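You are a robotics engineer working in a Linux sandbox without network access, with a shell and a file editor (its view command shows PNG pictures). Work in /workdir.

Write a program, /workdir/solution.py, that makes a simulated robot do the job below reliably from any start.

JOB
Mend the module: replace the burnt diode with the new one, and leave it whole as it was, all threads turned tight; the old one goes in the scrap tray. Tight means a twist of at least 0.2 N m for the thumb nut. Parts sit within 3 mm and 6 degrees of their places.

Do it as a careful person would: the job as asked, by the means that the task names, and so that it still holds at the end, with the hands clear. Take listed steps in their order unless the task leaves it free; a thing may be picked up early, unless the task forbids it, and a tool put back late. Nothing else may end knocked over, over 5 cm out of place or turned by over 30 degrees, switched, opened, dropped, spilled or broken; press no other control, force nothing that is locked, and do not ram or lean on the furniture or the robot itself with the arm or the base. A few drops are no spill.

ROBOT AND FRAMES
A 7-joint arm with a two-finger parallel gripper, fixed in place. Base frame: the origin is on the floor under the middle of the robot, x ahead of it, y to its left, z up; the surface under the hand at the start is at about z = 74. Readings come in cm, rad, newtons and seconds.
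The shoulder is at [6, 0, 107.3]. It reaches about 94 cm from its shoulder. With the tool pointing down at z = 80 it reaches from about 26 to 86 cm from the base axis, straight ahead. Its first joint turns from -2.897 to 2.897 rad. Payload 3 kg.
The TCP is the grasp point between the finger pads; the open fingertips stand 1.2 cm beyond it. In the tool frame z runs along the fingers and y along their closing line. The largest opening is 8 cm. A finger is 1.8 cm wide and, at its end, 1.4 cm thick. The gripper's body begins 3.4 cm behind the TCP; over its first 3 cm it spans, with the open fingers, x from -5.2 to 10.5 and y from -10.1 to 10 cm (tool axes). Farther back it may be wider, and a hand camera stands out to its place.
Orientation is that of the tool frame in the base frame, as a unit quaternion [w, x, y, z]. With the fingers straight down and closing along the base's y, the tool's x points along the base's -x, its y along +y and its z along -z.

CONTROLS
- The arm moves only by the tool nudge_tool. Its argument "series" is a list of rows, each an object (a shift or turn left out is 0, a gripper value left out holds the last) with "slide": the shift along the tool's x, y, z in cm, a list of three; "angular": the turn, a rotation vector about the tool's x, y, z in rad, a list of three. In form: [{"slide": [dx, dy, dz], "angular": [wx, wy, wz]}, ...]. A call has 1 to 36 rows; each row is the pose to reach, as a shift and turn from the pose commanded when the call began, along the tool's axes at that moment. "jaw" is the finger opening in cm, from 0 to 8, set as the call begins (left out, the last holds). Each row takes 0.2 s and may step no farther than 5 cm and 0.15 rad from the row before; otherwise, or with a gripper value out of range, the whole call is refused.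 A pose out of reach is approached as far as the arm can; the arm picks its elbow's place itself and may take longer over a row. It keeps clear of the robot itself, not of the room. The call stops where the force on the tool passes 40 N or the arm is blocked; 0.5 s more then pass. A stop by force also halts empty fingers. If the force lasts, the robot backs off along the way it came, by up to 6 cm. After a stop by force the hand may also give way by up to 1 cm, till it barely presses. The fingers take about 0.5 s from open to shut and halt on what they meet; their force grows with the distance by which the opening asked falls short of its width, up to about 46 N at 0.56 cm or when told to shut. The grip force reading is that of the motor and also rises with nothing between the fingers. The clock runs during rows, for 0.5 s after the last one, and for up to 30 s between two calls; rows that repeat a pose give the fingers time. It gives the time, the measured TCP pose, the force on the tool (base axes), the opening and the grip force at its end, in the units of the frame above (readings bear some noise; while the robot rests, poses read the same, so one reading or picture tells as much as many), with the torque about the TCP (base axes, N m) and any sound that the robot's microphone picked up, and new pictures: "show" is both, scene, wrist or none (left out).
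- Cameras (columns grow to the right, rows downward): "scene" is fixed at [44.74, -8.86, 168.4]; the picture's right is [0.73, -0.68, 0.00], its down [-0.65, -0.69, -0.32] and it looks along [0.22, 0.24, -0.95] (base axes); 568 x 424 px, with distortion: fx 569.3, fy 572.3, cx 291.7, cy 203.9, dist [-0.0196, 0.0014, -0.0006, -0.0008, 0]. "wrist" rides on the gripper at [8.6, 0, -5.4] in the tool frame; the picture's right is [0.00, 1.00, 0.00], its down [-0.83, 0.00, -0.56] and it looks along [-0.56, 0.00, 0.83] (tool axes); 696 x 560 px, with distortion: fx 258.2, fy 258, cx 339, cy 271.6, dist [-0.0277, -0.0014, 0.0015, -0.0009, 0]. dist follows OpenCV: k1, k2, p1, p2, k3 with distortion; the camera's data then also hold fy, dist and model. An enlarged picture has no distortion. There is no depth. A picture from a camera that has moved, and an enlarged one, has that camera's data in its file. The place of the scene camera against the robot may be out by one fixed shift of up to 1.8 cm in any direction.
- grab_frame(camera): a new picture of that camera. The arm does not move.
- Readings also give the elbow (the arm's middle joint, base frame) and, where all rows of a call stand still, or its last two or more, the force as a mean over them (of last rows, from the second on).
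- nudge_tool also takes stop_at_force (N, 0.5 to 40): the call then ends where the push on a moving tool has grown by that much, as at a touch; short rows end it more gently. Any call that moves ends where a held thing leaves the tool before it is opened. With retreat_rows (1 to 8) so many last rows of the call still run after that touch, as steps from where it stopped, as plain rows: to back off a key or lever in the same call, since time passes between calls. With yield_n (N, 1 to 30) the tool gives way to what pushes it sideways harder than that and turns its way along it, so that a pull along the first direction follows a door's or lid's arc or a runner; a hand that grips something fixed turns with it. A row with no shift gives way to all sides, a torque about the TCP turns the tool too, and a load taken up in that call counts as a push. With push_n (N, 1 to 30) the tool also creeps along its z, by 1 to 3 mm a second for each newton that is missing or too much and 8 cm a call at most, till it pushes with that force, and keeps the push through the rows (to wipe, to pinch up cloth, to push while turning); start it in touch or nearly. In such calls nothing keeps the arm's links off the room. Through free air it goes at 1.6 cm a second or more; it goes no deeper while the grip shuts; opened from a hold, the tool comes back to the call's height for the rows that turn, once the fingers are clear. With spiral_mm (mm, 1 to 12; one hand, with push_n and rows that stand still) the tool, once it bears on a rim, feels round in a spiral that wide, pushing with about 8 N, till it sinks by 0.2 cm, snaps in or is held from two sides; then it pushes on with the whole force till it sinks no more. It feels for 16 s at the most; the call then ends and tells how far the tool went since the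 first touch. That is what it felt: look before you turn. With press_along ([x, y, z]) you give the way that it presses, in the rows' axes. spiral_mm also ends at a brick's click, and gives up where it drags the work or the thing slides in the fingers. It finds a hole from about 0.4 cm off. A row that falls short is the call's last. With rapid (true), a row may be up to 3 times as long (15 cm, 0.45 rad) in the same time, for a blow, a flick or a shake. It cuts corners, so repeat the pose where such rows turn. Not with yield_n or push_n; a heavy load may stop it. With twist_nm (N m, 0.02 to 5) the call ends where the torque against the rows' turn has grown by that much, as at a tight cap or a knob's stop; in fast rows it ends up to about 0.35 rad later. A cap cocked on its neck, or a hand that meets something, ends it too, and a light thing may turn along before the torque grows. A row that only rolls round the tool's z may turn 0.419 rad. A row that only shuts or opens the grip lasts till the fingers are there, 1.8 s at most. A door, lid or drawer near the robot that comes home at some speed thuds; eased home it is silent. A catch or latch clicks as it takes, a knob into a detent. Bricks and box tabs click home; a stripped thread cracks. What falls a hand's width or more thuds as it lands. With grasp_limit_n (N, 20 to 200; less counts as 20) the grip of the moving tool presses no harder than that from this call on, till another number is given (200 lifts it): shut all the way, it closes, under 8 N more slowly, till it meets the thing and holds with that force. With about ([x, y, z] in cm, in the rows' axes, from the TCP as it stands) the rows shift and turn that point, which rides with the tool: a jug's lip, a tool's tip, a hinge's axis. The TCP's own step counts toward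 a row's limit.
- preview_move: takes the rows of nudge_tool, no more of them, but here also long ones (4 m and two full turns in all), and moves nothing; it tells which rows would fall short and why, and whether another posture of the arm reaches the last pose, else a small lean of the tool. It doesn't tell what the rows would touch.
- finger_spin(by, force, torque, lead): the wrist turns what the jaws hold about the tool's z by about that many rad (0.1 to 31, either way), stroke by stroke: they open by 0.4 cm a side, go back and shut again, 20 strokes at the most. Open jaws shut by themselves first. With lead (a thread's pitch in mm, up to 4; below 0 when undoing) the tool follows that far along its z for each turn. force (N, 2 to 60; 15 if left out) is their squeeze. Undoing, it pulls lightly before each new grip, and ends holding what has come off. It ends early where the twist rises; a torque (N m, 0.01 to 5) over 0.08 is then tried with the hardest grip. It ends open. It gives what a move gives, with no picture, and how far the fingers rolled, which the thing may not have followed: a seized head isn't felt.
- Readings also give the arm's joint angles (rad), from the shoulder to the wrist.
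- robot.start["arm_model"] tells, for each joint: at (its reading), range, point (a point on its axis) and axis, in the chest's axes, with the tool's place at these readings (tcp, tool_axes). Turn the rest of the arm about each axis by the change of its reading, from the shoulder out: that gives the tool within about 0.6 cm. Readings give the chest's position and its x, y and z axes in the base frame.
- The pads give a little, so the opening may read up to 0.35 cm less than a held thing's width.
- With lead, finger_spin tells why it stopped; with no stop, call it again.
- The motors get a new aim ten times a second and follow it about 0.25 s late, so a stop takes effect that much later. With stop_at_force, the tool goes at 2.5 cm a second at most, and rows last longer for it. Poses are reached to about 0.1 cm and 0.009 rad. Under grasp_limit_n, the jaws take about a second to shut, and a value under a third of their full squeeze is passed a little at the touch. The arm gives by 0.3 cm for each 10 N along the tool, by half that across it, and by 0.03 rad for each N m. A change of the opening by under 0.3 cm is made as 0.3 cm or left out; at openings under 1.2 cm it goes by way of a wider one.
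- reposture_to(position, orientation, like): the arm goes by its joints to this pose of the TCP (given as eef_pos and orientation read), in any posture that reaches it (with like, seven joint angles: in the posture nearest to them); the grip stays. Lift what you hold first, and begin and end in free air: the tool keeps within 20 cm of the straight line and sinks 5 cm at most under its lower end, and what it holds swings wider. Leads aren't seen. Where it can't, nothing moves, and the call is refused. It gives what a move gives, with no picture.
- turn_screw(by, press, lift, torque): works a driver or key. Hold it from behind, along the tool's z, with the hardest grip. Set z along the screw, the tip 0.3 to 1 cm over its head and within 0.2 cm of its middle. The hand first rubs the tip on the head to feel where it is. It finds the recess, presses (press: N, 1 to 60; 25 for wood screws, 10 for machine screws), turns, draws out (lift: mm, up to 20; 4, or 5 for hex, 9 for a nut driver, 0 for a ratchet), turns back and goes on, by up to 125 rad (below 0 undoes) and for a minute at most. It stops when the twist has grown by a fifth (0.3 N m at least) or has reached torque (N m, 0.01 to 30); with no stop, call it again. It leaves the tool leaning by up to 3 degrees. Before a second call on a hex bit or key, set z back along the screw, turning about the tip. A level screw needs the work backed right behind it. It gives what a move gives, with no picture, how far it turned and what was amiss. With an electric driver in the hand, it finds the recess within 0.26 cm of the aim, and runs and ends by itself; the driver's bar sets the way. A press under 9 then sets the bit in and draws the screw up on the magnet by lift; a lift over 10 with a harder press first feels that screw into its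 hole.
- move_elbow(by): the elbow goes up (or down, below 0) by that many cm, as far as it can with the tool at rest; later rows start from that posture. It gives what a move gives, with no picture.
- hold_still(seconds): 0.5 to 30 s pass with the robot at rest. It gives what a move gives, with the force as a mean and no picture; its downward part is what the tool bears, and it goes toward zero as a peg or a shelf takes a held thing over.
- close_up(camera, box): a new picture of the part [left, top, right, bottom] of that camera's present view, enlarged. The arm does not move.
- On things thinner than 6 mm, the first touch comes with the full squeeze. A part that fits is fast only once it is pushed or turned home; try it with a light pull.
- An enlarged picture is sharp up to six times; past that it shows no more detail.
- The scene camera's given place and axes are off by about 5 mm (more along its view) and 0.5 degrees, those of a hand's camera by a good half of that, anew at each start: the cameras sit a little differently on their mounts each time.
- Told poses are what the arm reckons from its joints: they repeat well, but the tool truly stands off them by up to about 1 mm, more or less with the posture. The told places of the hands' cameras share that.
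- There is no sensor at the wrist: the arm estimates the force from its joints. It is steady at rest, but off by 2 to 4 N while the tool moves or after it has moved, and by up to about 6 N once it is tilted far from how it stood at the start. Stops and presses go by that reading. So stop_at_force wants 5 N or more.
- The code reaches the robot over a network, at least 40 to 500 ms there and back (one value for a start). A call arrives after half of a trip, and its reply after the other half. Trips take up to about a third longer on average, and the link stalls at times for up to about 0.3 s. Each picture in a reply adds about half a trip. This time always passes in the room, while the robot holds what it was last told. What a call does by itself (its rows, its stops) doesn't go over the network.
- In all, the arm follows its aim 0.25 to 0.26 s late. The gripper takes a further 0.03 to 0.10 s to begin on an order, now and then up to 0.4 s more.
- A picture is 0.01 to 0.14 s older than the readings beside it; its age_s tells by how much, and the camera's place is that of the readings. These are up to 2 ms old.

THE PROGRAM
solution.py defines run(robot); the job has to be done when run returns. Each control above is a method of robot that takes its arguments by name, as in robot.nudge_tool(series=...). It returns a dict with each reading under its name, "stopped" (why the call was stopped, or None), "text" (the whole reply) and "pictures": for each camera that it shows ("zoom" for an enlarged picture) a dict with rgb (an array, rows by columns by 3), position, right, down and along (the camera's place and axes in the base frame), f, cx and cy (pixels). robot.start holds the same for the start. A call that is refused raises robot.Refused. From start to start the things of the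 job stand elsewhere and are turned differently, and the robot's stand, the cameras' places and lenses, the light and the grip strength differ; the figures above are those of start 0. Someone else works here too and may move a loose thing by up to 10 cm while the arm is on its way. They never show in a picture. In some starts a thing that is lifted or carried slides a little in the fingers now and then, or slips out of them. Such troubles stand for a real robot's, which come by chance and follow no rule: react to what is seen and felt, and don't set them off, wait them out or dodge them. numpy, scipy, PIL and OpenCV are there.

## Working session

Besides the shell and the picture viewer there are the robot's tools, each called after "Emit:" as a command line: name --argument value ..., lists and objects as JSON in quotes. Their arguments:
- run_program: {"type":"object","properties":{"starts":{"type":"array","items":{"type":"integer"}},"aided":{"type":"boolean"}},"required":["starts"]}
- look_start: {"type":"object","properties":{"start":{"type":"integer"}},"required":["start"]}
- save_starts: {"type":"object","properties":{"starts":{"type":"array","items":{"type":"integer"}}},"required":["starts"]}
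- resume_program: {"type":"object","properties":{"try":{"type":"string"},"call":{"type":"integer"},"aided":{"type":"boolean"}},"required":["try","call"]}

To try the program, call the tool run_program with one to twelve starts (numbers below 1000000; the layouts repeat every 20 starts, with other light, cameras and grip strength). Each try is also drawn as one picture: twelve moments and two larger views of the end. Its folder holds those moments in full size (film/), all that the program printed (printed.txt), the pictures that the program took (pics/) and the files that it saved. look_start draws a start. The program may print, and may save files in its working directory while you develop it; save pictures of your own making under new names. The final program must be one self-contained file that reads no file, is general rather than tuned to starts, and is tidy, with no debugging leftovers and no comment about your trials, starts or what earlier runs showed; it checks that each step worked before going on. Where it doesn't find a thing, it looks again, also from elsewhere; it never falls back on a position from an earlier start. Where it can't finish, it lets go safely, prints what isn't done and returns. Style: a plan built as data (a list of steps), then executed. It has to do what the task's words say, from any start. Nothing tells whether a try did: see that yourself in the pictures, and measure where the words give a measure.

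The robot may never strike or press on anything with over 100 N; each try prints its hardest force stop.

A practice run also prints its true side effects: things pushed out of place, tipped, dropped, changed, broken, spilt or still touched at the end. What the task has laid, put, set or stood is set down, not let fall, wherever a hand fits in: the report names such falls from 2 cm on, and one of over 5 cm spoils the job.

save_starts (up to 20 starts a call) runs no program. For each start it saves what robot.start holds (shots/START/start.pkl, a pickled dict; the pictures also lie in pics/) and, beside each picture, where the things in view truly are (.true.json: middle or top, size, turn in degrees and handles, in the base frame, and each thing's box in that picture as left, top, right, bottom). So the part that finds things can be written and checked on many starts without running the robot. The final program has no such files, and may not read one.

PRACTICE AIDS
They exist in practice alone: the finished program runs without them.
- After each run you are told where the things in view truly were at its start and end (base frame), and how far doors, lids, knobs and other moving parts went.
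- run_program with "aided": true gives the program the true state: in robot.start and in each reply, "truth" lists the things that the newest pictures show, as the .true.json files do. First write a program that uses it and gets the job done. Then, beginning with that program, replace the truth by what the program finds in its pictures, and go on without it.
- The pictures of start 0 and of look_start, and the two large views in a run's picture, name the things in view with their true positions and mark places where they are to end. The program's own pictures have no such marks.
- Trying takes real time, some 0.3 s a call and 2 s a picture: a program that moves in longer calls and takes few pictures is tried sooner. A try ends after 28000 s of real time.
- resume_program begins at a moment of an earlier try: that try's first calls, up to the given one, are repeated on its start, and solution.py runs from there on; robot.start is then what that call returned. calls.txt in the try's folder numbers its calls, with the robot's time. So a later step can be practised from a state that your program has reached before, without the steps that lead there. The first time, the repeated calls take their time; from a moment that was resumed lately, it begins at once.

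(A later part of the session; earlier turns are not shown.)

```bash
cd /workdir && ls && wc -l src/*.py dev/*.py && cat src/a_geometry.py src/b_shapes.py
```

```text
dev
pics
runs
shots
solution.py
src
start0
    99 src/a_geometry.py
   248 src/b_shapes.py
   318 src/c_vision.py
   181 src/d_arm.py
   214 src/e_bench.py
   309 src/f_eyes.py
   346 src/g_job.py
    16 dev/c1.py
    45 dev/dl.py
    19 dev/e1.py
    52 dev/e2.py
    50 dev/e3.py
    48 dev/e4.py
    16 dev/e5.py
   201 dev/fake.py
     7 dev/l1.py
    16 dev/mont.py
    11 dev/tile.py
    15 dev/v1.py
    36 dev/v2.py
    22 dev/v3.py
    15 dev/v4.py
    74 dev/wrap.py
    55 dev/xlib.py
  2413 total
"""Mend a solar module: swap the burnt diode in its box for a new one and close the box again.

Lengths are in cm, angles in rad. A pose is a 4 x 4 matrix. The module's frame has its origin on
the table under the middle of the box, x along the box and y towards the cable glands.
"""
import itertools
from dataclasses import dataclass

import cv2
import numpy as np
from scipy import ndimage
from scipy.spatial.transform import Rotation

# ---------------------------------------------------------------------------------------------
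# Poses
# ---------------------------------------------------------------------------------------------

UP = np.array([0.0, 0.0, 1.0])
inverse = np.linalg.inv
length = np.linalg.norm


def pose(position=(0, 0, 0), turn=(0, 0, 0)):
    """The pose with this position and this rotation vector."""
    result = np.eye(4)
    result[:3, :3] = cv2.Rodrigues(np.array(turn, float))[0]
    result[:3, 3] = position
    return result


def shift(x=0.0, y=0.0, z=0.0):
    return pose((x, y, z))


def spin(angle):
    return pose(turn=(0, 0, angle))


def spin_about(point, angle):
    """A turn about the upright line through a point."""
    return shift(*point) @ spin(angle) @ shift(*-point)


def nudged(frame, change):
    """The frame shifted and turned along its own axes by six numbers."""
    return frame @ pose(change[:3], change[3:6])


def placed(frame, points):
    return np.asarray(points) @ frame[:3, :3].T + frame[:3, 3]


def turn_of(frame):
    return Rotation.from_matrix(frame[:3, :3]).as_rotvec()


def yaw_of(frame):
    return np.arctan2(frame[1, 0], frame[0, 0])


def gap(first, second):
    """Distance and angle between two poses."""
    between = inverse(first) @ second
    return length(between[:3, 3]), length(turn_of(between))


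def wrapped(angle):
    return (angle + np.pi) % (2 * np.pi) - np.pi


def spaced(low, high, step):
    """Middles of the equal cells, each about one step long, that fill a stretch."""
    count = max(1, round((high - low) / step))
    return low + (np.arange(count) + 0.5) * (high - low) / count


def lattice(*axes):
    return np.stack(np.meshgrid(*axes, indexing="ij"), -1).reshape(-1, len(axes))


def block(size_x, size_y, bottom, top, x=0.0, y=0.0):
    """A box as its low and high corner."""
    return np.array([[x - size_x / 2, y - size_y / 2, bottom], [x + size_x / 2, y + size_y / 2, top]])


def grown(box, margin):
    return box + np.array([[-margin], [margin]])


def corners(box):
    return lattice(*box.T)


def surface(box, step):
    """Points on all faces of a box, edges included."""
    points = lattice(*[np.linspace(low, high, int(np.ceil((high - low) / step)) + 1) for low, high in box.T])
    return points[np.isclose(points[:, None], box).any((1, 2))]


# ---------------------------------------------------------------------------------------------
# Shapes: edges to fit, coloured patches to search for, boxes that hide and obstruct
# ---------------------------------------------------------------------------------------------


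def line(start, end, step, normal=UP, other_normal=None):
    """Edge samples: point, direction, and the normals of the two faces that meet there."""
    start, end = np.array(start, float), np.array(end, float)
    span = length(end - start)
    along = (end - start) / span
    other_normal = normal if other_normal is None else other_normal
    return [(start + along * s, along, normal, other_normal) for s in spaced(0, span, step)]


def outline(points, z, step, normal=UP):
    following = [*points[1:], points[0]]
    return [edge for a, b in zip(points, following) for edge in line((*a, z), (*b, z), step, normal)]


def rim(box, step):
    """The outline of a box's top face."""
    (x0, y0, _), (x1, y1, top) = box
    return outline([(x0, y0), (x1, y0), (x1, y1), (x0, y1)], top, step)


def ring(radius, z, count, x=0.0, y=0.0, facing=1.0, walled=False):
    """A level circle on a face that looks up or down, or at the end of a round wall."""
    edges = []
    for angle in spaced(0, 2 * np.pi, 2 * np.pi / count):
        out = np.array([np.cos(angle), np.sin(angle), 0.0])
        edges.append(((x, y, z) + radius * out, np.cross(UP, out), facing * UP, out if walled else facing * UP))
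    return edges


def post(radius, bottom, top, step, x=0.0, y=0.0):
    """Lines up a round wall. Their opposed normals mark them as seen only in outline."""
    edges = []
    for angle in spaced(0, 2 * np.pi, np.pi / 10):
        out = np.array([np.cos(angle), np.sin(angle), 0.0])
        edges += line((x, y, bottom) + radius * out, (x, y, top) + radius * out, step, out, -out)
    return edges


def box_edges(box, step):
    edges, axes = [], np.eye(3)
    for run in range(3):
        a, b = (run + 1) % 3, (run + 2) % 3
        for side_a, side_b in itertools.product((0, 1), repeat=2):
            ends = box.copy()
            ends[:, a], ends[:, b] = box[side_a, a], box[side_b, b]
            edges += line(*ends, step, axes[a] * (2 * side_a - 1), axes[b] * (2 * side_b - 1))
    return edges


def face(box, axis, side, step):
    """Points that cover one face of a box."""
    return lattice(*[[box[side, k]] if k == axis else spaced(*box[:, k], step) for k in range(3)])


def skin(box, step, colour, without=()):
    """Patches on a box's faces: colour, points, normal and the area of each point."""
    patches = []
    for axis, side in itertools.product(range(3), (0, 1)):
        if (axis, side) not in without:
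            points = face(box, axis, side, step)
            area = np.prod(np.delete(box[1] - box[0], axis))
            patches.append((colour, points, np.eye(3)[axis] * (2 * side - 1), area / len(points)))
    return patches


def sheet(box, step, colour, hole=None, weight=1.0):
    """A patch on a box's top face, less the part within a hole."""
    points = face(box, 2, 1, step)
    if hole is not None:
        points = points[((points < hole[0]) | (points > hole[1]))[:, :2].any(1)]
    return [(colour, points, UP, weight * step * step)]


def flat(lists):
    return list(itertools.chain.from_iterable(lists))


class Shape:
    def __init__(self, edges=(), patches=(), boxes=()):
        table = np.array(edges, float).reshape(-1, 4, 3)
        self.points, self.directions, self.normals = table[:, 0], table[:, 1], table[:, 2:]
        self.rounded = length(self.normals.sum(1), axis=1) < 1e-6
        self.patches = list(patches)
        self.boxes = list(boxes)


def joined(parts):
    """One shape from (shape, pose) pairs that are square to each other."""
    edges = [np.concatenate([placed(frame, shape.points)[:, None], shape.directions[:, None] @ frame[:3, :3].T,
                             shape.normals @ frame[:3, :3].T], 1) for shape, frame in parts]
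    boxes = [np.sort(placed(frame, box), 0) for shape, frame in parts for box in shape.boxes]
    return Shape(np.vstack(edges), boxes=boxes)


# ---------------------------------------------------------------------------------------------
# The things of the job. Each has its origin in the middle of its foot.
# ---------------------------------------------------------------------------------------------

TABLE = 74.0
FRAME = block(34, 24, 0, 2.0)
BACK_SHEET = block(32, 22, 0, 0.6)
BOX_BASE = block(13.58, 5.58, 0.6, 2.17)
SOCKET_STRIP = block(8.22, 2.0, 0.6, 2.0)
STUDS = (-5.0, 5.0)
STUD_TOP = 6.3
SOCKETS = (-2.7, 0.0, 2.7)
DIODE_SEAT, LID_SEAT, SINK_SEAT, NUT_SEAT = 1.1, 2.2, 3.8, 5.4
NUT_FREE = 6.0
BOX_SPACE = block(15, 7, 0.6, 7.0)
THREAD_PITCH = 0.1
TRAY_FLOOR = 0.4


@dataclass
class Kind:
    """What things of one kind have in common."""
    shape: Shape
    colour: str                                 # by which it is spotted
    area: tuple                                 # least and most of that colour in view, cm^2
    bounds: np.ndarray
    solids: list = None                         # boxes that the hand keeps out of, if not the bounds
    middle: float = 0.0                         # height of the point that is gripped
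    grips: tuple = ()                           # closing lines, as (angle from its x axis, width)
    leans: float = np.pi                        # how far from its z axis the fingers may point
    rests: tuple = ((0, 0, 0),)                 # turns in which it may lie, upright first
    slants: tuple = ()                          # turns from which it settles upright when let go
    twins: tuple = (0.0,)                       # turns about its z axis that change nothing

    @property
    def opening(self):
        """The opening at which the fingers pass over it."""
        return max(width for _, width in self.grips) + 1.3

    def resting(self, turn):
        """Its pose when it lies so turned, centred on the origin of a level surface."""
        turned = pose(turn=turn)
        points = placed(turned, corners(self.bounds))
        return shift(*-placed(turned, (0, 0, self.middle))[:2], -points[:, 2].min()) @ turned


def walls(outer, inner):
    """The four boxes between two outlines."""
    (wide, deep, top), (in_x, in_y, _) = outer[1], inner[1]
    return flat((block(wide - in_x, 2 * deep, 0, top, x=side * (wide + in_x) / 2),
                 block(2 * wide, deep - in_y, 0, top, y=side * (deep + in_y) / 2)) for side in (-1, 1))


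def module_kind():
    edges = (rim(FRAME, 1.0) + box_edges(BOX_BASE, 0.3) + rim(SOCKET_STRIP, 0.4)
             + flat(ring(0.2, STUD_TOP, 20, x) + post(0.29, 5.5, 6.15, 0.07, x) for x in STUDS))
    patches = (sheet(block(32, 22, 0, 1.0), 2.0, "pale", hole=block(20, 13, 0, 1))
               + sheet(block(12, 4, 0, 2.2), 1.0, "dark", hole=block(4, 5, 0, 1), weight=5)
               + sheet(block(40, 30, 0, 0), 1.5, "table", hole=block(36, 26, 0, 1)))
    solids = [BACK_SHEET, BOX_BASE, *walls(FRAME, BACK_SHEET), block(7, 1.6, 0.6, 2.1, y=3.6),
              *(block(1.5, 1.5, 0.6, STUD_TOP, x) for x in STUDS)]
    return Kind(Shape(edges, patches), "dark", (12, 220), FRAME, solids)


def lid_kind():
    body = block(13.58, 5.58, 0, 3.2)
    edges = (box_edges(body, 0.25) + outline([(-2.0, -1.64), (2.0, -1.64), (0, 1.78)], 3.2, 0.15)
             + flat(ring(0.38, 3.2, 16, x) for x in STUDS))
    sign = np.array([(x, y, 3.2) for x, y in ((-1.4, -1.35), (1.4, -1.35), (-0.9, -0.8), (0.9, -0.8), (-0.15, 1.1))])
    patches = (skin(body, 1.0, "dark", without=[(2, 1)]) + sheet(body, 0.8, "dark", hole=block(4.2, 3.8, 0, 1))
               + [("gold", sign, UP, 3.0), ("dark", sign[:4] * (1, -1, 1), UP, 3.0)])
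    return Kind(Shape(edges, patches, [body]), "dark", (35, 160), body,
                middle=2.0, grips=((np.pi / 2, 5.6),), leans=0.35)


def sink_kind():
    plate, comb = block(12, 3, 0, 0.3), block(8, 3, 0.3, 1.2)
    fins = [block(8, 0.2, 0.3, 1.2, y=0.56 * k) for k in np.arange(6) - 2.5]
    edges = (box_edges(plate, 0.15) + flat(ring(0.38, 0.3, 24, x) for x in STUDS)
             + flat(rim(fin, 0.5) for fin in fins)
             + flat(line((x, y, 0.3), (x, y, 1.2), 0.3, (np.sign(x), 0, 0))
                    for fin in fins for x, y in lattice(*fin.T[:2])))
    patches = sheet(plate, 0.6, "metal", hole=comb) + skin(comb, 0.6, "metal")
    return Kind(Shape(edges, patches, [plate, *fins]), "metal", (14, 70), block(12, 3, 0, 1.2),
                middle=0.6, grips=((np.pi / 2, 3.0),), leans=0.35, twins=(0.0, np.pi))


def nut_kind():
    edges = post(1.32, 0.1, 1.4, 0.25)
    for z, facing in ((1.5, 1), (0.0, -1)):
        edges += ring(1.32, z, 60, facing=facing, walled=True) + ring(0.32, z, 24, facing=facing)
    patches = []
    for z, facing in ((1.5, 1), (0.0, -1)):
        points = lattice(spaced(-1.3, 1.3, 0.3), spaced(-1.3, 1.3, 0.3), [z])
        patches.append(("gold", points[np.abs(length(points[:, :2], axis=1) - 0.85) < 0.42], facing * UP, 0.09))
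    for point, _, _, out in ring(1.28, 0, 12, walled=True):
        patches.append(("gold", point + np.outer(spaced(0, 1.5, 0.4), UP), out, 0.25))
    turns = tuple(np.arange(12) * np.pi / 6)
    return Kind(Shape(edges, patches, [block(1.86, 1.86, 0, 1.5)]), "gold", (1.5, 10), block(2.64, 2.64, 0, 1.5),
                middle=0.75, grips=tuple((turn, 2.62) for turn in turns[:6]),
                rests=((0, 0, 0), (np.pi / 2, 0, 0)), slants=((0.45, 0, 0), (-0.45, 0, 0)), twins=turns)


def diode_kind(colour):
    """The stripe is at the +x end."""
    body, rest, stripe = block(1.78, 1.18, 0.91, 2.69), block(1.4, 1.2, 0.9, 2.7, -0.2), block(0.4, 1.2, 0.9, 2.7, 0.7)
    border = [edge for edge in box_edges(stripe, 0.12) if abs(edge[0][0] - 0.5) < 1e-6]
    sides = [(point, along, *[other if abs(normal[0]) else normal] * 2) for point, along, normal, other in border]
    edges = box_edges(body, 0.1) + sides + flat(post(0.15, 0.15, 0.85, 0.14, x) for x in (-0.45, 0.45))
    patches = skin(rest, 0.3, colour, without=[(0, 1)]) + skin(stripe, 0.2, "stripe", without=[(0, 0)])
    quarter = np.pi / 2
    return Kind(Shape(edges, patches, [body]), colour, (0.8, 7), block(1.8, 1.2, 0, 2.7),
                middle=1.8, grips=((quarter, 1.2), (0.0, 1.8)),
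                rests=((0, 0, 0), (quarter, 0, 0), (-quarter, 0, 0), (0, quarter, 0), (0, -quarter, 0), (np.pi, 0, 0)))


def tray_kind():
    outer, floor = block(11, 9, 0, 2.8), block(10, 8, 0, TRAY_FLOOR)
    patches = sheet(outer, 0.7, "gold") + sheet(block(15, 13, 0, 2.8), 0.7, "not gold", hole=outer)
    return Kind(Shape(patches=patches), "gold", (40, 200), outer, [floor, *walls(outer, floor)])


def holder_kind():
    body = block(6, 5, 0, 1.6)
    return Kind(Shape(patches=skin(body, 0.5, "blue")), "blue", (12, 70), body)


def leaflet_kind():
    """A card that leans back from its foot line, the x axis."""
    slope = np.array([0.0, 0.5, 1.0])
    normal = np.array([0.0, -0.89, 0.45])

    def on_card(xs, heights):
        return np.array([(x, 0, 0) + slope * height for x in xs for height in heights])

    across, up = np.linspace(-20, 20, 21), np.linspace(1, 12, 6)
    patches = [("pale", on_card(across, (0.5, 1.5)), normal, 1.0),
               ("table", lattice(across, (-1.0, -2.0), [0.0]), UP, 1.0),
               ("pale", on_card((-20.4, -19.5, 19.5, 20.4), up), normal, 1.0),
               ("table", on_card((-22.8, -21.8, 21.8, 22.8), up[:3]), normal, 2.0)]
    steps = [block(45, 21 - y, 0, min(2 * (y + 3), 27), y=(21 + y) / 2) for y in np.arange(-1.5, 12, 1.5)]
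    return Kind(Shape(patches=patches), "pale", (0, 0), block(42, 19.3, 0, 26.5, y=9.65), steps)


MODULE, LID, SINK, NUT = module_kind(), lid_kind(), sink_kind(), nut_kind()
DIODE, BURNT_DIODE = diode_kind("dark"), diode_kind("scorched")
TRAY, HOLDER, LEAFLET = tray_kind(), holder_kind(), leaflet_kind()
```

```bash
cd /workdir && cat src/c_vision.py src/d_arm.py
```

```text
# ---------------------------------------------------------------------------------------------
# Pictures
# ---------------------------------------------------------------------------------------------


def soft_step(values, middle, width):
    return np.tanh((values - middle) / width)


def guess_white(rgb):
    """How white paper may look in a picture, from the tint of its bright, nearly grey parts."""
    pixels = cv2.blur(rgb.astype(np.float32), (5, 5))[::4, ::4].reshape(-1, 3) + 1
    tint = pixels / pixels[:, 1:2]
    grey = (np.abs(np.log(tint[:, 0] / tint[:, 2]) - 0.05) < 0.25) & (pixels.max(1) < 250)
    if grey.sum() < 50:
        return np.full(3, 190.0)
    return 190.0 * np.median(tint[grey & (pixels[:, 1] >= np.median(pixels[grey, 1]))], axis=0)


class View:
    """A picture with its camera. Hiders are (pose, box) pairs that stand before the lens."""

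    def __init__(self, picture, white=175.0, mounting=np.eye(4), hiders=()):
        self.picture = picture
        self.rgb = (picture["rgb"] * (175.0 / white)).astype(np.float32)
        self.size = np.array(self.rgb.shape[1::-1])
        self.told = np.eye(4)
        axes = np.column_stack([picture[name] for name in ("right", "down", "along")])
        self.told[:3, :3] = Rotation.from_matrix(axes).as_matrix()
        self.told[:3, 3] = picture["position"]
        self.camera = self.told @ mounting
        self.focal = np.array([picture["f"], picture.get("fy", picture["f"])])
        self.centre = np.array([picture["cx"], picture["cy"]])
        self.distortion = picture.get("dist", np.zeros(5))
        self.hiders = list(hiders)
        self._colours = None

    @property
    def eye(self):
        return self.camera[:3, 3]

    def pixels(self, local):
        """Pixels of points given in the camera's frame."""
        flat = np.clip(local[..., :2] / np.maximum(local[..., 2:], 1e-3), -2.0, 2.0)
        x, y = flat[..., 0], flat[..., 1]
        k1, k2, p1, p2 = self.distortion[:4]
        r2 = x * x + y * y
        radial = 1 + k1 * r2 + k2 * r2 * r2
        bent = np.stack([x * radial + 2 * p1 * x * y + p2 * (r2 + 2 * x * x),
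                         y * radial + p1 * (r2 + 2 * y * y) + 2 * p2 * x * y], -1)
        return bent * self.focal + self.centre

    def project(self, points):
        return self.pixels(placed(inverse(self.camera), points))

    def holds(self, pixels, border=0):
        return ((pixels >= border) & (pixels <= self.size - 1 - border)).all(-1)

    def on_level(self, pixel, z):
        """Where the ray through a pixel meets a level plane, or None."""
        matrix = np.array([[self.focal[0], 0, self.centre[0]], [0, self.focal[1], self.centre[1]], [0, 0, 1]])
        flat = cv2.undistortPoints(np.array([[pixel]], float), matrix, np.array(self.distortion, float))
        ray = self.camera[:3, :3] @ (*flat[0, 0], 1.0)
        return self.eye + ray * (z - self.eye[2]) / ray[2] if ray[2] < -0.2 else None

    def scale_at(self, point):
        """Pixels for each cm at a point."""
        return self.focal[0] / max(placed(inverse(self.camera), point)[2], 1.0)

    def hidden(self, points, hiders=()):
        """Which points lie behind a box."""
        result = np.zeros(len(points), bool)
        for frame, box in [*self.hiders, *hiders]:
            back = inverse(frame)
            start = placed(back, points)
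            ray = placed(back, self.eye) - start
            ray = ray / length(ray, axis=1, keepdims=True) + 1e-9
            crossings = (box[:, None] + np.array([0.03, -0.03])[:, None, None] - start) / ray
            result |= crossings.max(0).min(1) > np.maximum(crossings.min(0).max(1), 0.05)
        return result

    def uncovered(self):
        """1 for the pixels that no hider covers, else 0."""
        mask = np.ones(self.rgb.shape[:2], np.uint8)
        for frame, box in self.hiders:
            local = placed(inverse(self.camera) @ frame, lattice(*np.linspace(*box, 5).T))
            if (local[:, 2] > 0.5).sum() > 2:
                pixels = self.pixels(local[local[:, 2] > 0.5])
                cv2.fillConvexPoly(mask, cv2.convexHull(np.rint(pixels).astype(np.int32)), 0)
        return mask

    def colour(self, name):
        """How well each pixel suits a colour, from -1 to 1; 0 where it is covered."""
        if self._colours is None:
            smooth = cv2.GaussianBlur(self.rgb, (0, 0), 0.9)
            red, green, blue = np.moveaxis(np.log(smooth + 6), -1, 0)
            level = smooth.max(-1)
            warmth, yellowness = red - blue, 2 * green - red - blue
            neutral = soft_step(0.2, np.abs(warmth), 0.06)
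            gold = np.minimum(soft_step(warmth, 0.8, 0.12), soft_step(yellowness, 0.25, 0.1))
            dark = np.min([soft_step(76, level, 12), -gold, soft_step(0.45, warmth * (level / 50) ** 2, 0.1)], 0)
            burnt = np.minimum(soft_step(red - green, 0.33, 0.06), soft_step(0.1, yellowness, 0.1))
            colours = {
                "gold": gold,
                "not gold": -gold,
                "table": np.min([soft_step(warmth, 0.25, 0.06), -gold, -dark], 0),
                "pale": np.minimum(neutral, soft_step(level, 85, 15)),
                "metal": np.minimum(neutral, soft_step(level, 30, 8)),
                "stripe": np.minimum(soft_step(0.35, np.abs(warmth), 0.08), soft_step(level, 55, 12)),
                "dark": dark,
                "blue": np.minimum(soft_step(-warmth, 0.55, 0.12), soft_step(level, 60, 12)),
                "burnt": burnt,
                "scorched": np.maximum(burnt, dark),
            }
            mask = self.uncovered()
            self._colours = {key: value * mask for key, value in colours.items()}
        return self._colours[name]

    def colour_at(self, name, pixels):
        """The same at given pixels; 0 outside the picture."""
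        column, row = np.moveaxis(np.clip(np.rint(pixels).astype(int), 0, self.size - 1), -1, 0)
        return self.colour(name)[row, column] * self.holds(pixels)


# ---------------------------------------------------------------------------------------------
# Fitting a shape's edges to pictures
# ---------------------------------------------------------------------------------------------


class EdgeScan:
    """The edges that a picture shows on short lines across a shape's visible edges."""

    def __init__(self, view, shape, local, reach, hiders):
        frame = view.camera @ local
        world = placed(frame, shape.points)
        sight = view.eye - world
        sight /= length(sight, axis=1, keepdims=True)
        facing = np.einsum("nkj,nj->nk", shape.normals @ frame[:3, :3].T, sight).max(1)
        shown = np.where(shape.rounded, facing < 0.16 * length(np.cross(sight, frame[:3, 2]), axis=1), facing > 0.08)
        pixels = view.pixels(placed(local, shape.points))
        along = view.pixels(placed(local, shape.points + 0.02 * shape.directions)) - pixels
        self.scale = view.focal[0] / np.maximum(placed(local, shape.points)[:, 2], 1.0)
        keep = shown & view.holds(pixels, 5) & (length(along, axis=1) > 0.004 * self.scale)
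        keep[keep] = ~view.hidden(world[keep], [*hiders, *((frame, box) for box in shape.boxes)])
        self.view, self.points, self.start = view, shape.points[keep], pixels[keep]
        self.scale = float(np.median(self.scale[keep])) if keep.any() else 1.0
        along = along[keep] / length(along[keep], axis=1, keepdims=True)
        self.across = along[:, ::-1] * (1, -1)
        self.half = int(np.clip(reach * self.scale, 6, 160)) + 4
        self.strength = self.position = np.zeros((0, 2 * self.half + 1))
        if keep.any():
            self._read(along)

    def _read(self, along):
        steps = np.arange(-self.half, self.half + 1)
        lines = self.start[:, None] + steps[None, :, None] * self.across[:, None]
        profile = np.mean([cv2.remap(self.view.rgb, (lines + side * along[:, None]).astype(np.float32), None,
                                     cv2.INTER_LINEAR, borderMode=cv2.BORDER_REPLICATE)
                           for side in np.linspace(-3, 3, 5)], 0)
        slope = length(ndimage.gaussian_filter1d(profile, 1.1, axis=1, order=1), axis=2)
        contrast = slope / (ndimage.uniform_filter1d(profile.mean(2), 9, axis=1) + 25)
        before, after = np.roll(slope, 1, 1), np.roll(slope, -1, 1)
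        peak = (slope >= before) & (slope > after) & (contrast > 0.022)
        self.strength = np.where(peak, contrast ** 2 / (contrast ** 2 + 0.05 ** 2), 0.0)
        self.position = steps + 0.5 * (before - after) / np.minimum(before - 2 * slope + after, -1e-6)

    def offsets(self, local):
        """How far across its line each sample falls with the shape at this pose, in pixels."""
        return ((self.view.pixels(placed(local, self.points)) - self.start) * self.across).sum(1)

    def blurred(self, width):
        """Edge strength along each line, each edge spread over a width given in cm."""
        spread = max(width * self.scale, 1.2)
        steps = np.arange(-int(2 * spread), int(2 * spread) + 1)
        fall = -(steps / spread)[None] ** 2 / 2
        return np.exp(ndimage.grey_dilation(np.log(self.strength + 1e-3), structure=fall))

    def nearest(self, offsets, width):
        """For each sample, the miss to the edge that suits it best, and the weight of that match."""
        misses = np.where(self.strength > 0, self.position - offsets[:, None], 1e3)
        weights = self.strength / (1 + (misses / max(width * self.scale, 1.0)) ** 2) ** 2
        best = (np.arange(len(offsets)), weights.argmax(1))
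        return misses[best], weights[best]


def fit_edges(sightings, spread, hiders=()):
    """Find the numbers that lay the shapes' edges on the pictures' edges.

    A sighting is (view, shape, placing); placing(numbers) is the shape's pose in the camera's frame.
    Each number starts at 0 and may be out by about its spread. Gives the numbers and the share of
    the visible edges that were found.
    """
    spread = np.array(spread, float)
    free = np.flatnonzero(spread)
    numbers = np.zeros(len(spread))

    def scanned(reach):
        scans = [(EdgeScan(view, shape, placing(numbers), reach, hiders), placing)
                 for view, shape, placing in sightings]
        return [(scan, placing) for scan, placing in scans if len(scan.points)]

    def slopes(scan, placing):
        here = scan.offsets(placing(numbers))
        steps = np.diag(spread)[free] * 1e-3
        return here, np.column_stack([(scan.offsets(placing(numbers + step)) - here) * 1e3 for step in steps])

    def doubt(scans):
        return max(np.percentile(length(slopes(*pair)[1], axis=1), 80) / pair[0].scale for pair in scans)

    scans = scanned(0.1)
    if sum(len(scan.points) for scan, _ in scans) < 12:
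        return numbers, 0.0
    reach = doubt(scans)
    scans = scanned(2.2 * reach)
    numbers[free] = spread[free] * best_match([(scan, slopes(scan, placing)[1]) for scan, placing in scans], reach)
    share = 0.0
    for width in (0.08, 0.04, 0.025):
        scans = scanned(4 * width)
        for _ in range(4 if scans else 0):
            stiffness, pull, found = np.eye(len(free)), -numbers[free] / spread[free], []
            for scan, placing in scans:
                here, slope = slopes(scan, placing)
                misses, weights = scan.nearest(here, width)
                found.append(weights > 0.12)
                weighted = slope.T * weights / max(width * scan.scale, 1.0) ** 2
                stiffness += weighted @ slope
                pull += weighted @ misses
            numbers[free] += spread[free] * np.linalg.solve(stiffness, pull)
            share = np.concatenate(found).mean()
    return numbers, share


def best_match(scans, reach):
    """Search, from coarse to fine, for the change (in spreads) that puts the most samples on edges."""
    random = np.random.default_rng(0)
    count = scans[0][1].shape[1]
    trials = random.uniform(-1.3, 1.3, (4000, count))
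    for step in 0.25 * 0.55 ** np.arange(6):
        score = -(trials ** 2).sum(1) * 0.01 * sum(len(slope) for _, slope in scans) / count
        for scan, slope in scans:
            every = max(1, len(slope) // 250)
            strength = scan.blurred(max(step * reach * 0.6, 0.02))[::every]
            columns = np.clip(np.rint(trials @ slope[::every].T).astype(int) + scan.half, 0, 2 * scan.half)
            score += every * strength[np.arange(len(strength)), columns].sum(1)
        best = trials[np.argsort(-score)[:40]]
        trials = np.vstack([best, np.repeat(best, 40, 0) + random.normal(0, step * 0.6, (1600, count))])
    return best[0]


def fit_pose(views, shape, guess, spread, hiders=(), pivot=None):
    """The pose near a guess at which a shape suits the pictures, and the share of edges found.

    The spread is of shifts along and turns about the axes of the pivot: level ones if none is given.
    """
    pivot = shift(*guess[:3, 3]) if pivot is None else pivot
    rest = inverse(pivot) @ guess
    sightings = [(view, shape, lambda numbers, base=inverse(view.camera) @ pivot: nudged(base, numbers) @ rest)
                 for view in views]
    numbers, share = fit_edges(sightings, spread, hiders)
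    return nudged(pivot, numbers) @ rest, share


# ---------------------------------------------------------------------------------------------
# Searching by colour
# ---------------------------------------------------------------------------------------------


def blobs(view, kind, z):
    """Where on a level plane the picture has spots of a kind's colour and size."""
    mask = cv2.morphologyEx((view.colour(kind.colour) > 0.01).astype(np.uint8), cv2.MORPH_CLOSE, np.ones((2, 2)))
    _, _, stats, centres = cv2.connectedComponentsWithStats(mask)
    spots = []
    for count, centre in zip(stats[1:, cv2.CC_STAT_AREA], centres[1:]):
        point = view.on_level(centre, z) if count >= 10 else None
        if point is not None:
            local = placed(inverse(view.camera), point)
            area = count / view.scale_at(point) ** 2 * local[2] / length(local)
            if kind.area[0] <= area <= kind.area[1]:
                spots.append(point)
    return spots


def colour_score(views, shape, frames):
    """For each of many poses, how well the shape's colours suit the pictures, from -1 to 1."""
    turns, origins = frames[:, :3, :3], frames[:, None, :3, 3]
    total, weight = 0.0, 1e-6
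    for view in views:
        for colour, points, normal, area in shape.patches:
            world = points @ turns.transpose(0, 2, 1) + origins
            sight = view.eye - world.mean(1)
            shown = area * np.maximum((turns @ normal * sight).sum(1) / length(sight, axis=1), 0)
            if shown.any():
                total += shown * view.colour_at(colour, view.project(world)).sum(1)
                weight += shown * len(points)
    return total / weight


def level_poses(places):
    """Level poses from rows of x, y, z and yaw."""
    frames = np.tile(np.eye(4), (len(places), 1, 1))
    cos, sin = np.cos(places[:, 3]), np.sin(places[:, 3])
    frames[:, 0, 0], frames[:, 0, 1], frames[:, 1, 0], frames[:, 1, 1] = cos, -sin, sin, cos
    frames[:, :3, 3] = places[:, :3]
    return frames


def search_colours(views, shape, place, spread, lying=np.eye(4), trials=1000):
    """The best level pose within a spread of a place (both x, y, z, yaw), and its score."""
    random = np.random.default_rng(0)
    spread = np.array(spread, float)
    places = place + random.uniform(-1, 1, (trials, 4)) * spread
    for step in 0.15 * 0.5 ** np.arange(5):
        scores = colour_score(views, shape, level_poses(places) @ lying)
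        best = places[np.argsort(-scores)[:10]]
        places = np.vstack([best, np.repeat(best, 15, 0) + random.normal(0, step, (150, 4)) * spread])
    return level_poses(best[:1])[0] @ lying, scores.max()


# ---------------------------------------------------------------------------------------------
# The arm. A stance is a tool pose as six numbers: position, heading (where the wrist camera
# faces, seen from above) and lean (a turn about the base's x and y).
# ---------------------------------------------------------------------------------------------

SHOULDER = np.array([6.0, 0.0, 107.3])
UPPER_ARM, FOREARM, WRIST_ASIDE, WRIST_BEHIND = 32.6, 39.3, 8.8, 20.7
LEAST_BEND, ROLL_MIDDLE, ROLL_PLAY = -0.3, -0.785, 2.55
DOWNWARD = np.diag([-1.0, 1.0, -1.0, 1.0])
TOUCH = 6.0


class Trouble(Exception):
    """Something did not go as it should."""


def tool_at(stance):
    return pose(stance[:3], (*stance[4:], 0)) @ spin(stance[3]) @ DOWNWARD


def stance_of(tool):
    lean = np.cross(-UP, tool[:3, 2]) / np.sinc(lean_of(tool) / np.pi)
    return np.array([*tool[:3, 3], yaw_of(pose(turn=-lean) @ tool @ DOWNWARD), *lean[:2]])


def lean_of(tools):
    return np.arccos(np.clip(-tools[..., 2, 2], -1, 1))


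def bearing(point):
    return np.arctan2(point[1] - SHOULDER[1], point[0] - SHOULDER[0])


def posture(tools):
    """For tool poses: the distance from shoulder to wrist, the wrist's bend, its roll from mid-range."""
    out = tools[..., :3, 3] - WRIST_BEHIND * tools[..., :3, 2] - SHOULDER
    x, y, z = np.einsum("...ij,...i->j...", tools[..., :3, :3], out)
    aside = np.hypot(x, y) - WRIST_ASIDE
    stretch = np.hypot(aside, z)
    at_wrist = np.arccos(np.clip((stretch ** 2 + FOREARM ** 2 - UPPER_ARM ** 2) / (2 * stretch * FOREARM), -1, 1))
    return stretch, np.arctan2(aside, z) - at_wrist, wrapped(np.arctan2(y, -x) - ROLL_MIDDLE)


def reachable(tools):
    stretch, bend, roll = posture(tools)
    return (stretch > 30) & (stretch < UPPER_ARM + FOREARM - 1) & (bend > LEAST_BEND) & (np.abs(roll) < ROLL_PLAY)


def upright_tool(position, roll):
    """The tool pointing straight down, with the last joint so far from mid-range."""
    return tool_at([*position, bearing(position) - ROLL_MIDDLE - roll, 0, 0])


def finger_boxes(opening):
    parts = ((1.8, 0.0, 1.4, -1.2, 1.2), (2.0, 0.3, 2.4, -2.4, -1.2), (2.2, 0.0, 3.6, -3.7, -2.4))
    return [block(wide, outer - inner, back, front, y=side * (opening + inner + outer) / 2)
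            for wide, inner, outer, back, front in parts for side in (-1, 1)]


PALM = block(6.6, 20.2, -12, -3.5)
HAND_BOXES = [PALM, block(10.4, 14, -12, -4.5), block(7.7, 9, -12, -3.5, x=3.85), block(4, 9, -12, -4.4, x=7),
              block(4, 9, -12, -5.6, x=8.6)]
HAND_POINTS = np.vstack([surface(box, 3.0) for box in (*HAND_BOXES, block(13, 13, -32, -12))]
                        + [surface(box * (1, 1, 0) + (0, 0, box[1, 2]), 1.2) for box in HAND_BOXES])


def hand_points(opening):
    return np.vstack([HAND_POINTS, *(surface(box, 0.8) for box in finger_boxes(opening))])


def eased(stances, step):
    """Tool poses, one for each row, that run along a line of stances and start and end gently."""
    changes = np.diff(stances, axis=0)
    rows = np.maximum(length(changes[:, :3], axis=1) / step,
                      (np.abs(changes[:, 3]) + length(changes[:, 4:], axis=1)) / 0.14)
    marks = np.concatenate([[0], np.cumsum(rows + 1e-6)])
    count = int(np.ceil(min(marks[-1] + 2, 3 * marks[-1])))
    paces = np.minimum(np.minimum(np.arange(1, count + 1), np.arange(count, 0, -1)), 3)
    times = np.cumsum(paces) / paces.sum() * marks[-1]
    return [tool_at(stance) for stance in np.transpose([np.interp(times, marks, numbers) for numbers in stances.T])]


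class Arm:
    """Moves the tool to absolute poses and keeps the latest readings."""

    def __init__(self, robot):
        self.robot = robot
        self.carrying = False
        self._read(robot.start)
        self.aim = self.frame

    def _read(self, reply):
        w, x, y, z = reply["orientation"]
        self.frame = pose(reply["eef_pos"], Rotation.from_quat((x, y, z, w)).as_rotvec())
        self.opening = reply["grip_width"]
        self.roll = reply["joint angles"][6] - ROLL_MIDDLE

    def _order(self, control, **arguments):
        reply = control(**arguments)
        self._read(reply)
        if reply["stopped"] or gap(self.aim, self.frame)[0] > 0.8 or gap(self.aim, self.frame)[1] > 0.08:
            self.aim = self.frame
        if self.carrying and self.opening < 0.5:
            self.carrying = False
            raise Trouble("it slipped out of the fingers")
        return reply

    def _send(self, steps, **options):
        """One call with rows given as (shift, turn) from the commanded pose."""
        self.aim = self.aim @ pose(*steps[-1])
        series = [{"slide": list(map(float, slide)), "angular": list(map(float, turn))} for slide, turn in steps]
        return self._order(self.robot.nudge_tool, series=series, **options)

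    def follow(self, tools, **options):
        """Run through tool poses. Tells whether the last one was reached without a stop."""
        while tools:
            steps = [(step[:3, 3], turn_of(step)) for step in inverse(self.aim) @ tools[:36]]
            steps = list(itertools.takewhile(lambda step: length(step[1]) < 2.9, steps))
            self._send(steps, **options)
            if self.aim is self.frame:
                return False
            tools = tools[len(steps):]
        return True

    def line_to(self, target):
        """The stances here and at a target, with the turn between them inside the last joint's range."""
        start, end = stance_of(self.aim), stance_of(target)
        turn = wrapped(bearing(end) - bearing(start)) - (posture(target)[2] - self.roll)
        end[3] = start[3] + turn + wrapped(end[3] - start[3] - turn)
        return np.array([start, end])

    def move(self, target, step=2.0, **options):
        if not self.follow(eased(self.line_to(target), step), **options):
            raise Trouble("the arm was held up")

    def rise(self, height, step=1.5):
        self.move(shift(z=height) @ self.aim, step)

    def settle(self, target):
        """Move to a pose, then take out what the readings show to be left."""
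        for _ in range(3):
            self.follow(eased(self.line_to(target), 1.5) + [target])
            distance, angle = gap(self.frame, target)
            if distance < 0.06 and angle < 0.01:
                return
            self.aim = self.frame

    def feel_down(self, target, beyond=0.0):
        """Sink to a pose, and so far beyond it, until something is touched. Tells whether it was."""
        near, end = shift(z=0.6) @ target, shift(z=-beyond) @ target
        high = self.aim[2, 3] > near[2, 3]
        quick = eased(self.line_to(near), 0.5) if high else []
        first = stance_of(near if high else self.aim)
        last = stance_of(end)
        last[3] = first[3] + wrapped(last[3] - first[3])
        return not self.follow(quick + eased(np.array([first, last]), 0.2), stop_at_force=TOUCH)

    def press_down(self, force):
        """Push straight down, feeling round for a way in if there is none."""
        along = (-self.frame[2, :3]).tolist()
        reply = self._order(self.robot.nudge_tool, series=[{}] * 10, push_n=force, spiral_mm=3, press_along=along)
        self.aim = self.frame
        return reply

    def set_jaw(self, opening):
        self.carrying = False
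        self._send([(np.zeros(3), np.zeros(3))] * 2, jaw=opening)

    def stroke(self, angle, advance, opening, **options):
        """Set the fingers, then roll about the tool's z while advancing along it."""
        count = int(np.ceil(abs(angle) / 0.4))
        shares = np.arange(count + 1) / count
        return self._send([((0, 0, advance * share), (0, 0, angle * share)) for share in shares],
                          jaw=opening, **options)

    def spin_fingers(self, **arguments):
        reply = self._order(self.robot.finger_spin, **arguments)
        self.aim = self.frame
        return reply
```

```bash
cd /workdir && cat src/e_bench.py
```

```text
# ---------------------------------------------------------------------------------------------
# What is where, and where the hand has room
# ---------------------------------------------------------------------------------------------

GRIP_DEPTH = 0.8
HOVER = 4.0


@dataclass(eq=False)
class Thing:
    name: str
    kind: Kind
    base: object = None                         # what it moves with: the module, the arm or nothing
    local: np.ndarray = None                    # its pose on that base, as last known
    known: bool = False
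    seat: np.ndarray = None                     # the pose on the module at which it belongs

    @property
    def frame(self):
        return self.local if self.base is None else self.base.frame @ self.local

    @property
    def middle(self):
        return placed(self.frame, (0, 0, self.kind.middle))

    def put(self, frame, base=None):
        self.base, self.known = base, True
        self.local = frame if base is None else inverse(base.frame) @ frame

    def mount(self, module, seat):
        self.base, self.local, self.seat, self.known = module, seat, seat, True


@dataclass
class Places:
    """Poses at which a thing may be let go, and what speaks against each."""
    frames: np.ndarray
    costs: np.ndarray = 0.0
    most_lean: float = 1.0


class Relief:
    """The height of the table and of what stands on it, each thing grown sideways by a margin."""
    CELL, CELLS = 0.25, 960

    def __init__(self, things, margin=0.0):
        self.heights = np.full((self.CELLS, self.CELLS), TABLE, np.float32)
        solids = [(placed(thing.frame, corners(box))[:, 2].max(), placed(thing.frame, corners(grown(box, margin))))
                  for thing in things for box in thing.kind.solids or [thing.kind.bounds]]
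        for top, points in sorted(solids, key=lambda solid: solid[0]):
            cv2.fillConvexPoly(self.heights, cv2.convexHull(self._cells(points)), top)

    def _cells(self, points):
        return np.clip(points[..., :2] / self.CELL + (self.CELLS + 1) / 2, 0, self.CELLS - 1).astype(np.int32)

    def at(self, points):
        cells = self._cells(points)
        return self.heights[cells[..., 1], cells[..., 0]]

    def room(self, frames, points):
        """For each pose, how far the points that ride on it could sink before one touches."""
        rooms = [np.zeros(0)]
        for some in np.split(frames, range(200, len(frames), 200)):
            world = points @ some[:, :3, :3].transpose(0, 2, 1) + some[:, None, :3, 3]
            rooms.append((world[..., 2] - self.at(world)).min(1))
        return np.concatenate(rooms)


def holds_of(kind, leans):
    """Tool poses, in a thing's frame, at which the fingers shut on it."""
    return np.array([tool_at([0, 0, kind.middle, angle + side, 0, 0]) @ pose(turn=(0, lean, 0)) @ shift(z=-GRIP_DEPTH)
                     for angle, _ in kind.grips for side in (-np.pi / 2, np.pi / 2)
                     for lean in leans if abs(lean) <= kind.leans])


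class Bench:
    def __init__(self, arm):
        kinds = {"module": MODULE, "lid": LID, "heat sink": SINK, "first nut": NUT, "second nut": NUT,
                 "new diode": DIODE, "burnt diode": BURNT_DIODE, "sound diode": DIODE, "other sound diode": DIODE,
                 "scrap tray": TRAY, "holder": HOLDER, "leaflet": LEAFLET}
        self.arm = arm
        self.things = {name: Thing(name, kind) for name, kind in kinds.items()}
        self.module = self["module"]
        self.overviews = []

    def __getitem__(self, name):
        return self.things[name]

    @property
    def held(self):
        return next((thing for thing in self.things.values() if thing.base is self.arm), None)

    def standing(self, *but):
        """The things whose places are known, except these and what is in the hand."""
        return [thing for thing in self.things.values()
                if thing.known and thing.base is not self.arm and thing not in but]

    def mounted(self):
        return [thing for thing in self.standing() if thing.base is self.module]

    def assembly(self, *but):
        """The shape of the module with the parts that are on it."""
        parts = [(part.kind.shape, part.local) for part in self.mounted() if part not in but]
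        return joined([(MODULE.shape, np.eye(4)), *parts])

    def room(self, tools, opening, margin):
        """How far the hand, with what it holds, could sink from each pose."""
        points = hand_points(opening)
        if self.held:
            points = np.vstack([points, placed(self.held.local, surface(self.held.kind.bounds, 1.0))])
        return Relief(self.standing(), margin).room(np.array(tools), points)

    def travel(self, target, opening=8.0):
        """Go to a pose, over whatever stands on the way. An empty hand is opened so far meanwhile."""
        jaw = {} if self.held else {"jaw": opening}
        start, end = self.arm.line_to(target)
        stances = np.linspace(start, end, 60)
        room = self.room([tool_at(stance) for stance in stances], max([self.arm.opening, *jaw.values()]), margin=1.3)
        needed = stances[:, 2] + np.maximum(1.0 - room, 0)
        way = np.linspace(0, length((end - start)[:2]) + 10 * length((end - start)[3:]), len(stances))
        stances[:, 2] = (needed - 0.6 * np.abs(way[:, None] - way)).max(1)
        legs = [np.array([start, stances[0]]), stances, np.array([stances[-1], end])]
        rows = flat(eased(leg, 2.0 if self.held else 3.0) for leg in legs if length(leg[-1] - leg[0]) > 0.01)
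        if not self.arm.follow(rows + [target], **jaw):
            raise Trouble("the arm was held up on its way")

    def lookout(self, point, height, heading):
        """A pose from which the wrist camera has a point in view, facing as near a heading as it can."""
        choices = lattice(spaced(-np.pi, np.pi, 0.2), np.arange(0, 1.3 * height, 2), (0, 4, 8))
        tools = np.array([tool_at([*point + (height + higher) * UP, heading + turn, 0, 0]) @ shift(x=back)
                          for turn, back, higher in choices])
        costs = np.abs(choices) @ (1.0, 0.08, 0.1)
        fine = reachable(tools)
        fine[fine] = self.room(tools[fine].reshape(-1, 4, 4), 8, margin=1.5) > 1.5
        return tools[np.argmin(np.where(fine, costs, np.inf))] if fine.any() else None

    def effort(self, thing, frames, holds, most_lean=1.0):
        """How awkward each hold on a thing is at each of its poses; infinite where it can't be done."""
        tools = frames[:, None] @ holds
        lean = lean_of(tools)
        effort = 3 * lean + 0.1 * posture(tools)[2] ** 2
        fine = (lean < most_lean) & reachable(tools) & reachable(shift(z=HOVER) @ tools)
        points, others = hand_points(thing.kind.opening), self.standing(thing)
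        fine[fine] = Relief(others, 0.25).room(tools[fine], points) > 0.08
        effort[fine] += 0.5 * (Relief(others, 1.0).room(tools[fine], points) < 0)
        return np.where(fine, effort, np.inf)

    def plan_hold(self, thing, places=None):
        """The best hold on a thing where it lies, with an eye to where it is to go."""
        tools = thing.frame @ holds_of(thing.kind, np.radians(np.arange(-180, 180, 5)))
        tools = tools[(lean_of(tools) < 1.0) & (np.abs(tools[:, 2, 1]) < 0.4)]
        room = Relief(self.standing(thing), 0.25).room(tools, hand_points(thing.kind.opening))
        tools[:, 2, 3] += np.clip(0.2 - room, 0, 0.6)
        holds = inverse(thing.frame) @ tools
        costs = self.effort(thing, thing.frame[None], holds)[0] + np.maximum(0.2 - room, 0)
        holds, costs = holds[np.isfinite(costs)], costs[np.isfinite(costs)]
        if not len(holds):
            raise Trouble(f"the fingers can't get at the {thing.name}")
        if places is not None:
            onward = self._costs(thing, places, holds).min(0)
            if np.isinf(onward).all():
                onward = self._costs(thing, self.stopovers(thing, places), holds).min(0)
            costs += np.minimum(onward, 100)
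        return holds[costs.argmin()]

    def _costs(self, thing, places, holds):
        return self.effort(thing, places.frames, holds, places.most_lean) + np.reshape(places.costs, (-1, 1))

    def choose(self, thing, places):
        """The best of some places for the thing as it is held, or None."""
        costs = self._costs(thing, places, inverse(thing.local)[None])[:, 0]
        return places.frames[costs.argmin()] if np.isfinite(costs).any() else None

    def free_spots(self, thing, turn, near, count):
        """Level poses, so turned from the module's, where the table or the back sheet is bare."""
        spots = placed(self.module.frame, lattice(np.arange(-48, 49, 1.5), np.arange(-36, 37, 1.5), [0.0]))
        spots = spots[np.argsort(length((spots - near)[:, :2], axis=1))]
        yaw = yaw_of(self.module.frame) + turn
        around = spots[:, None] + placed(spin(yaw), face(grown(thing.kind.bounds, 2.4), 2, 0, 1.0) * (1, 1, 0))
        levels = Relief(self.standing(thing), 0.4).at(around)
        bare = np.max([view.colour_at("table", view.project(around)) for view in self.overviews], 0) > 0
        on_sheet = (np.abs(levels - TABLE - BACK_SHEET[1, 2]) < 0.01).all(1)
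        free = on_sheet | ((levels == TABLE) & bare).all(1)
        for other in self.standing(thing):
            if other.base is None and other.kind is DIODE:
                free &= length((around - other.middle)[..., :2], axis=2).min(1) > 9
        free &= length((spots - SHOULDER)[:, :2], axis=1) < 76
        return level_poses(np.column_stack([spots[:, :2], levels[:, 0], np.full(len(spots), yaw)])[free][:count])

    def parking(self, thing):
        """Places nearby at which a part can wait, upright if that can be done."""
        kind = thing.kind
        near = (thing.middle + 2 * placed(self.module.frame, (0, -3, 0))) / 3
        small = length(kind.bounds[1, :2]) < 3
        turns = np.arange(12) * np.pi / 6 if small else (0.0, np.pi)
        spots = np.vstack([self.free_spots(thing, turn, near, 15) for turn in ([0] if small else [0, np.pi / 2])])
        lies = [(spin(turn) @ kind.resting(rest), (1.5 if rest in kind.slants else 4.0) * length(rest))
                for turn in turns for rest in (*kind.rests, *kind.slants)]
        frames = np.array([spot @ lie for spot in spots for lie, _ in lies]).reshape(-1, 4, 4)
        costs = np.tile([cost for _, cost in lies], len(spots)) + 0.05 * length(frames[:, :3, 3] - near, axis=1)
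        if not len(frames):
            raise Trouble(f"there is no free place for the {thing.name}")
        return Places(frames, costs)

    def stopovers(self, thing, places):
        """Places at which a part can be set down to be gripped anew for other places."""
        parking = self.parking(thing)
        holds = holds_of(thing.kind, [0.0])
        onward = self._costs(thing, places, holds).min(0)
        upright = level_poses(np.column_stack([parking.frames[:, :3, 3], [yaw_of(frame) for frame in parking.frames]]))
        onward = (self.effort(thing, upright, holds) + onward).min(1)
        return Places(parking.frames, parking.costs + np.where(parking.frames[:, 2, 2] > 0.8, np.minimum(onward, 4), 4))
```

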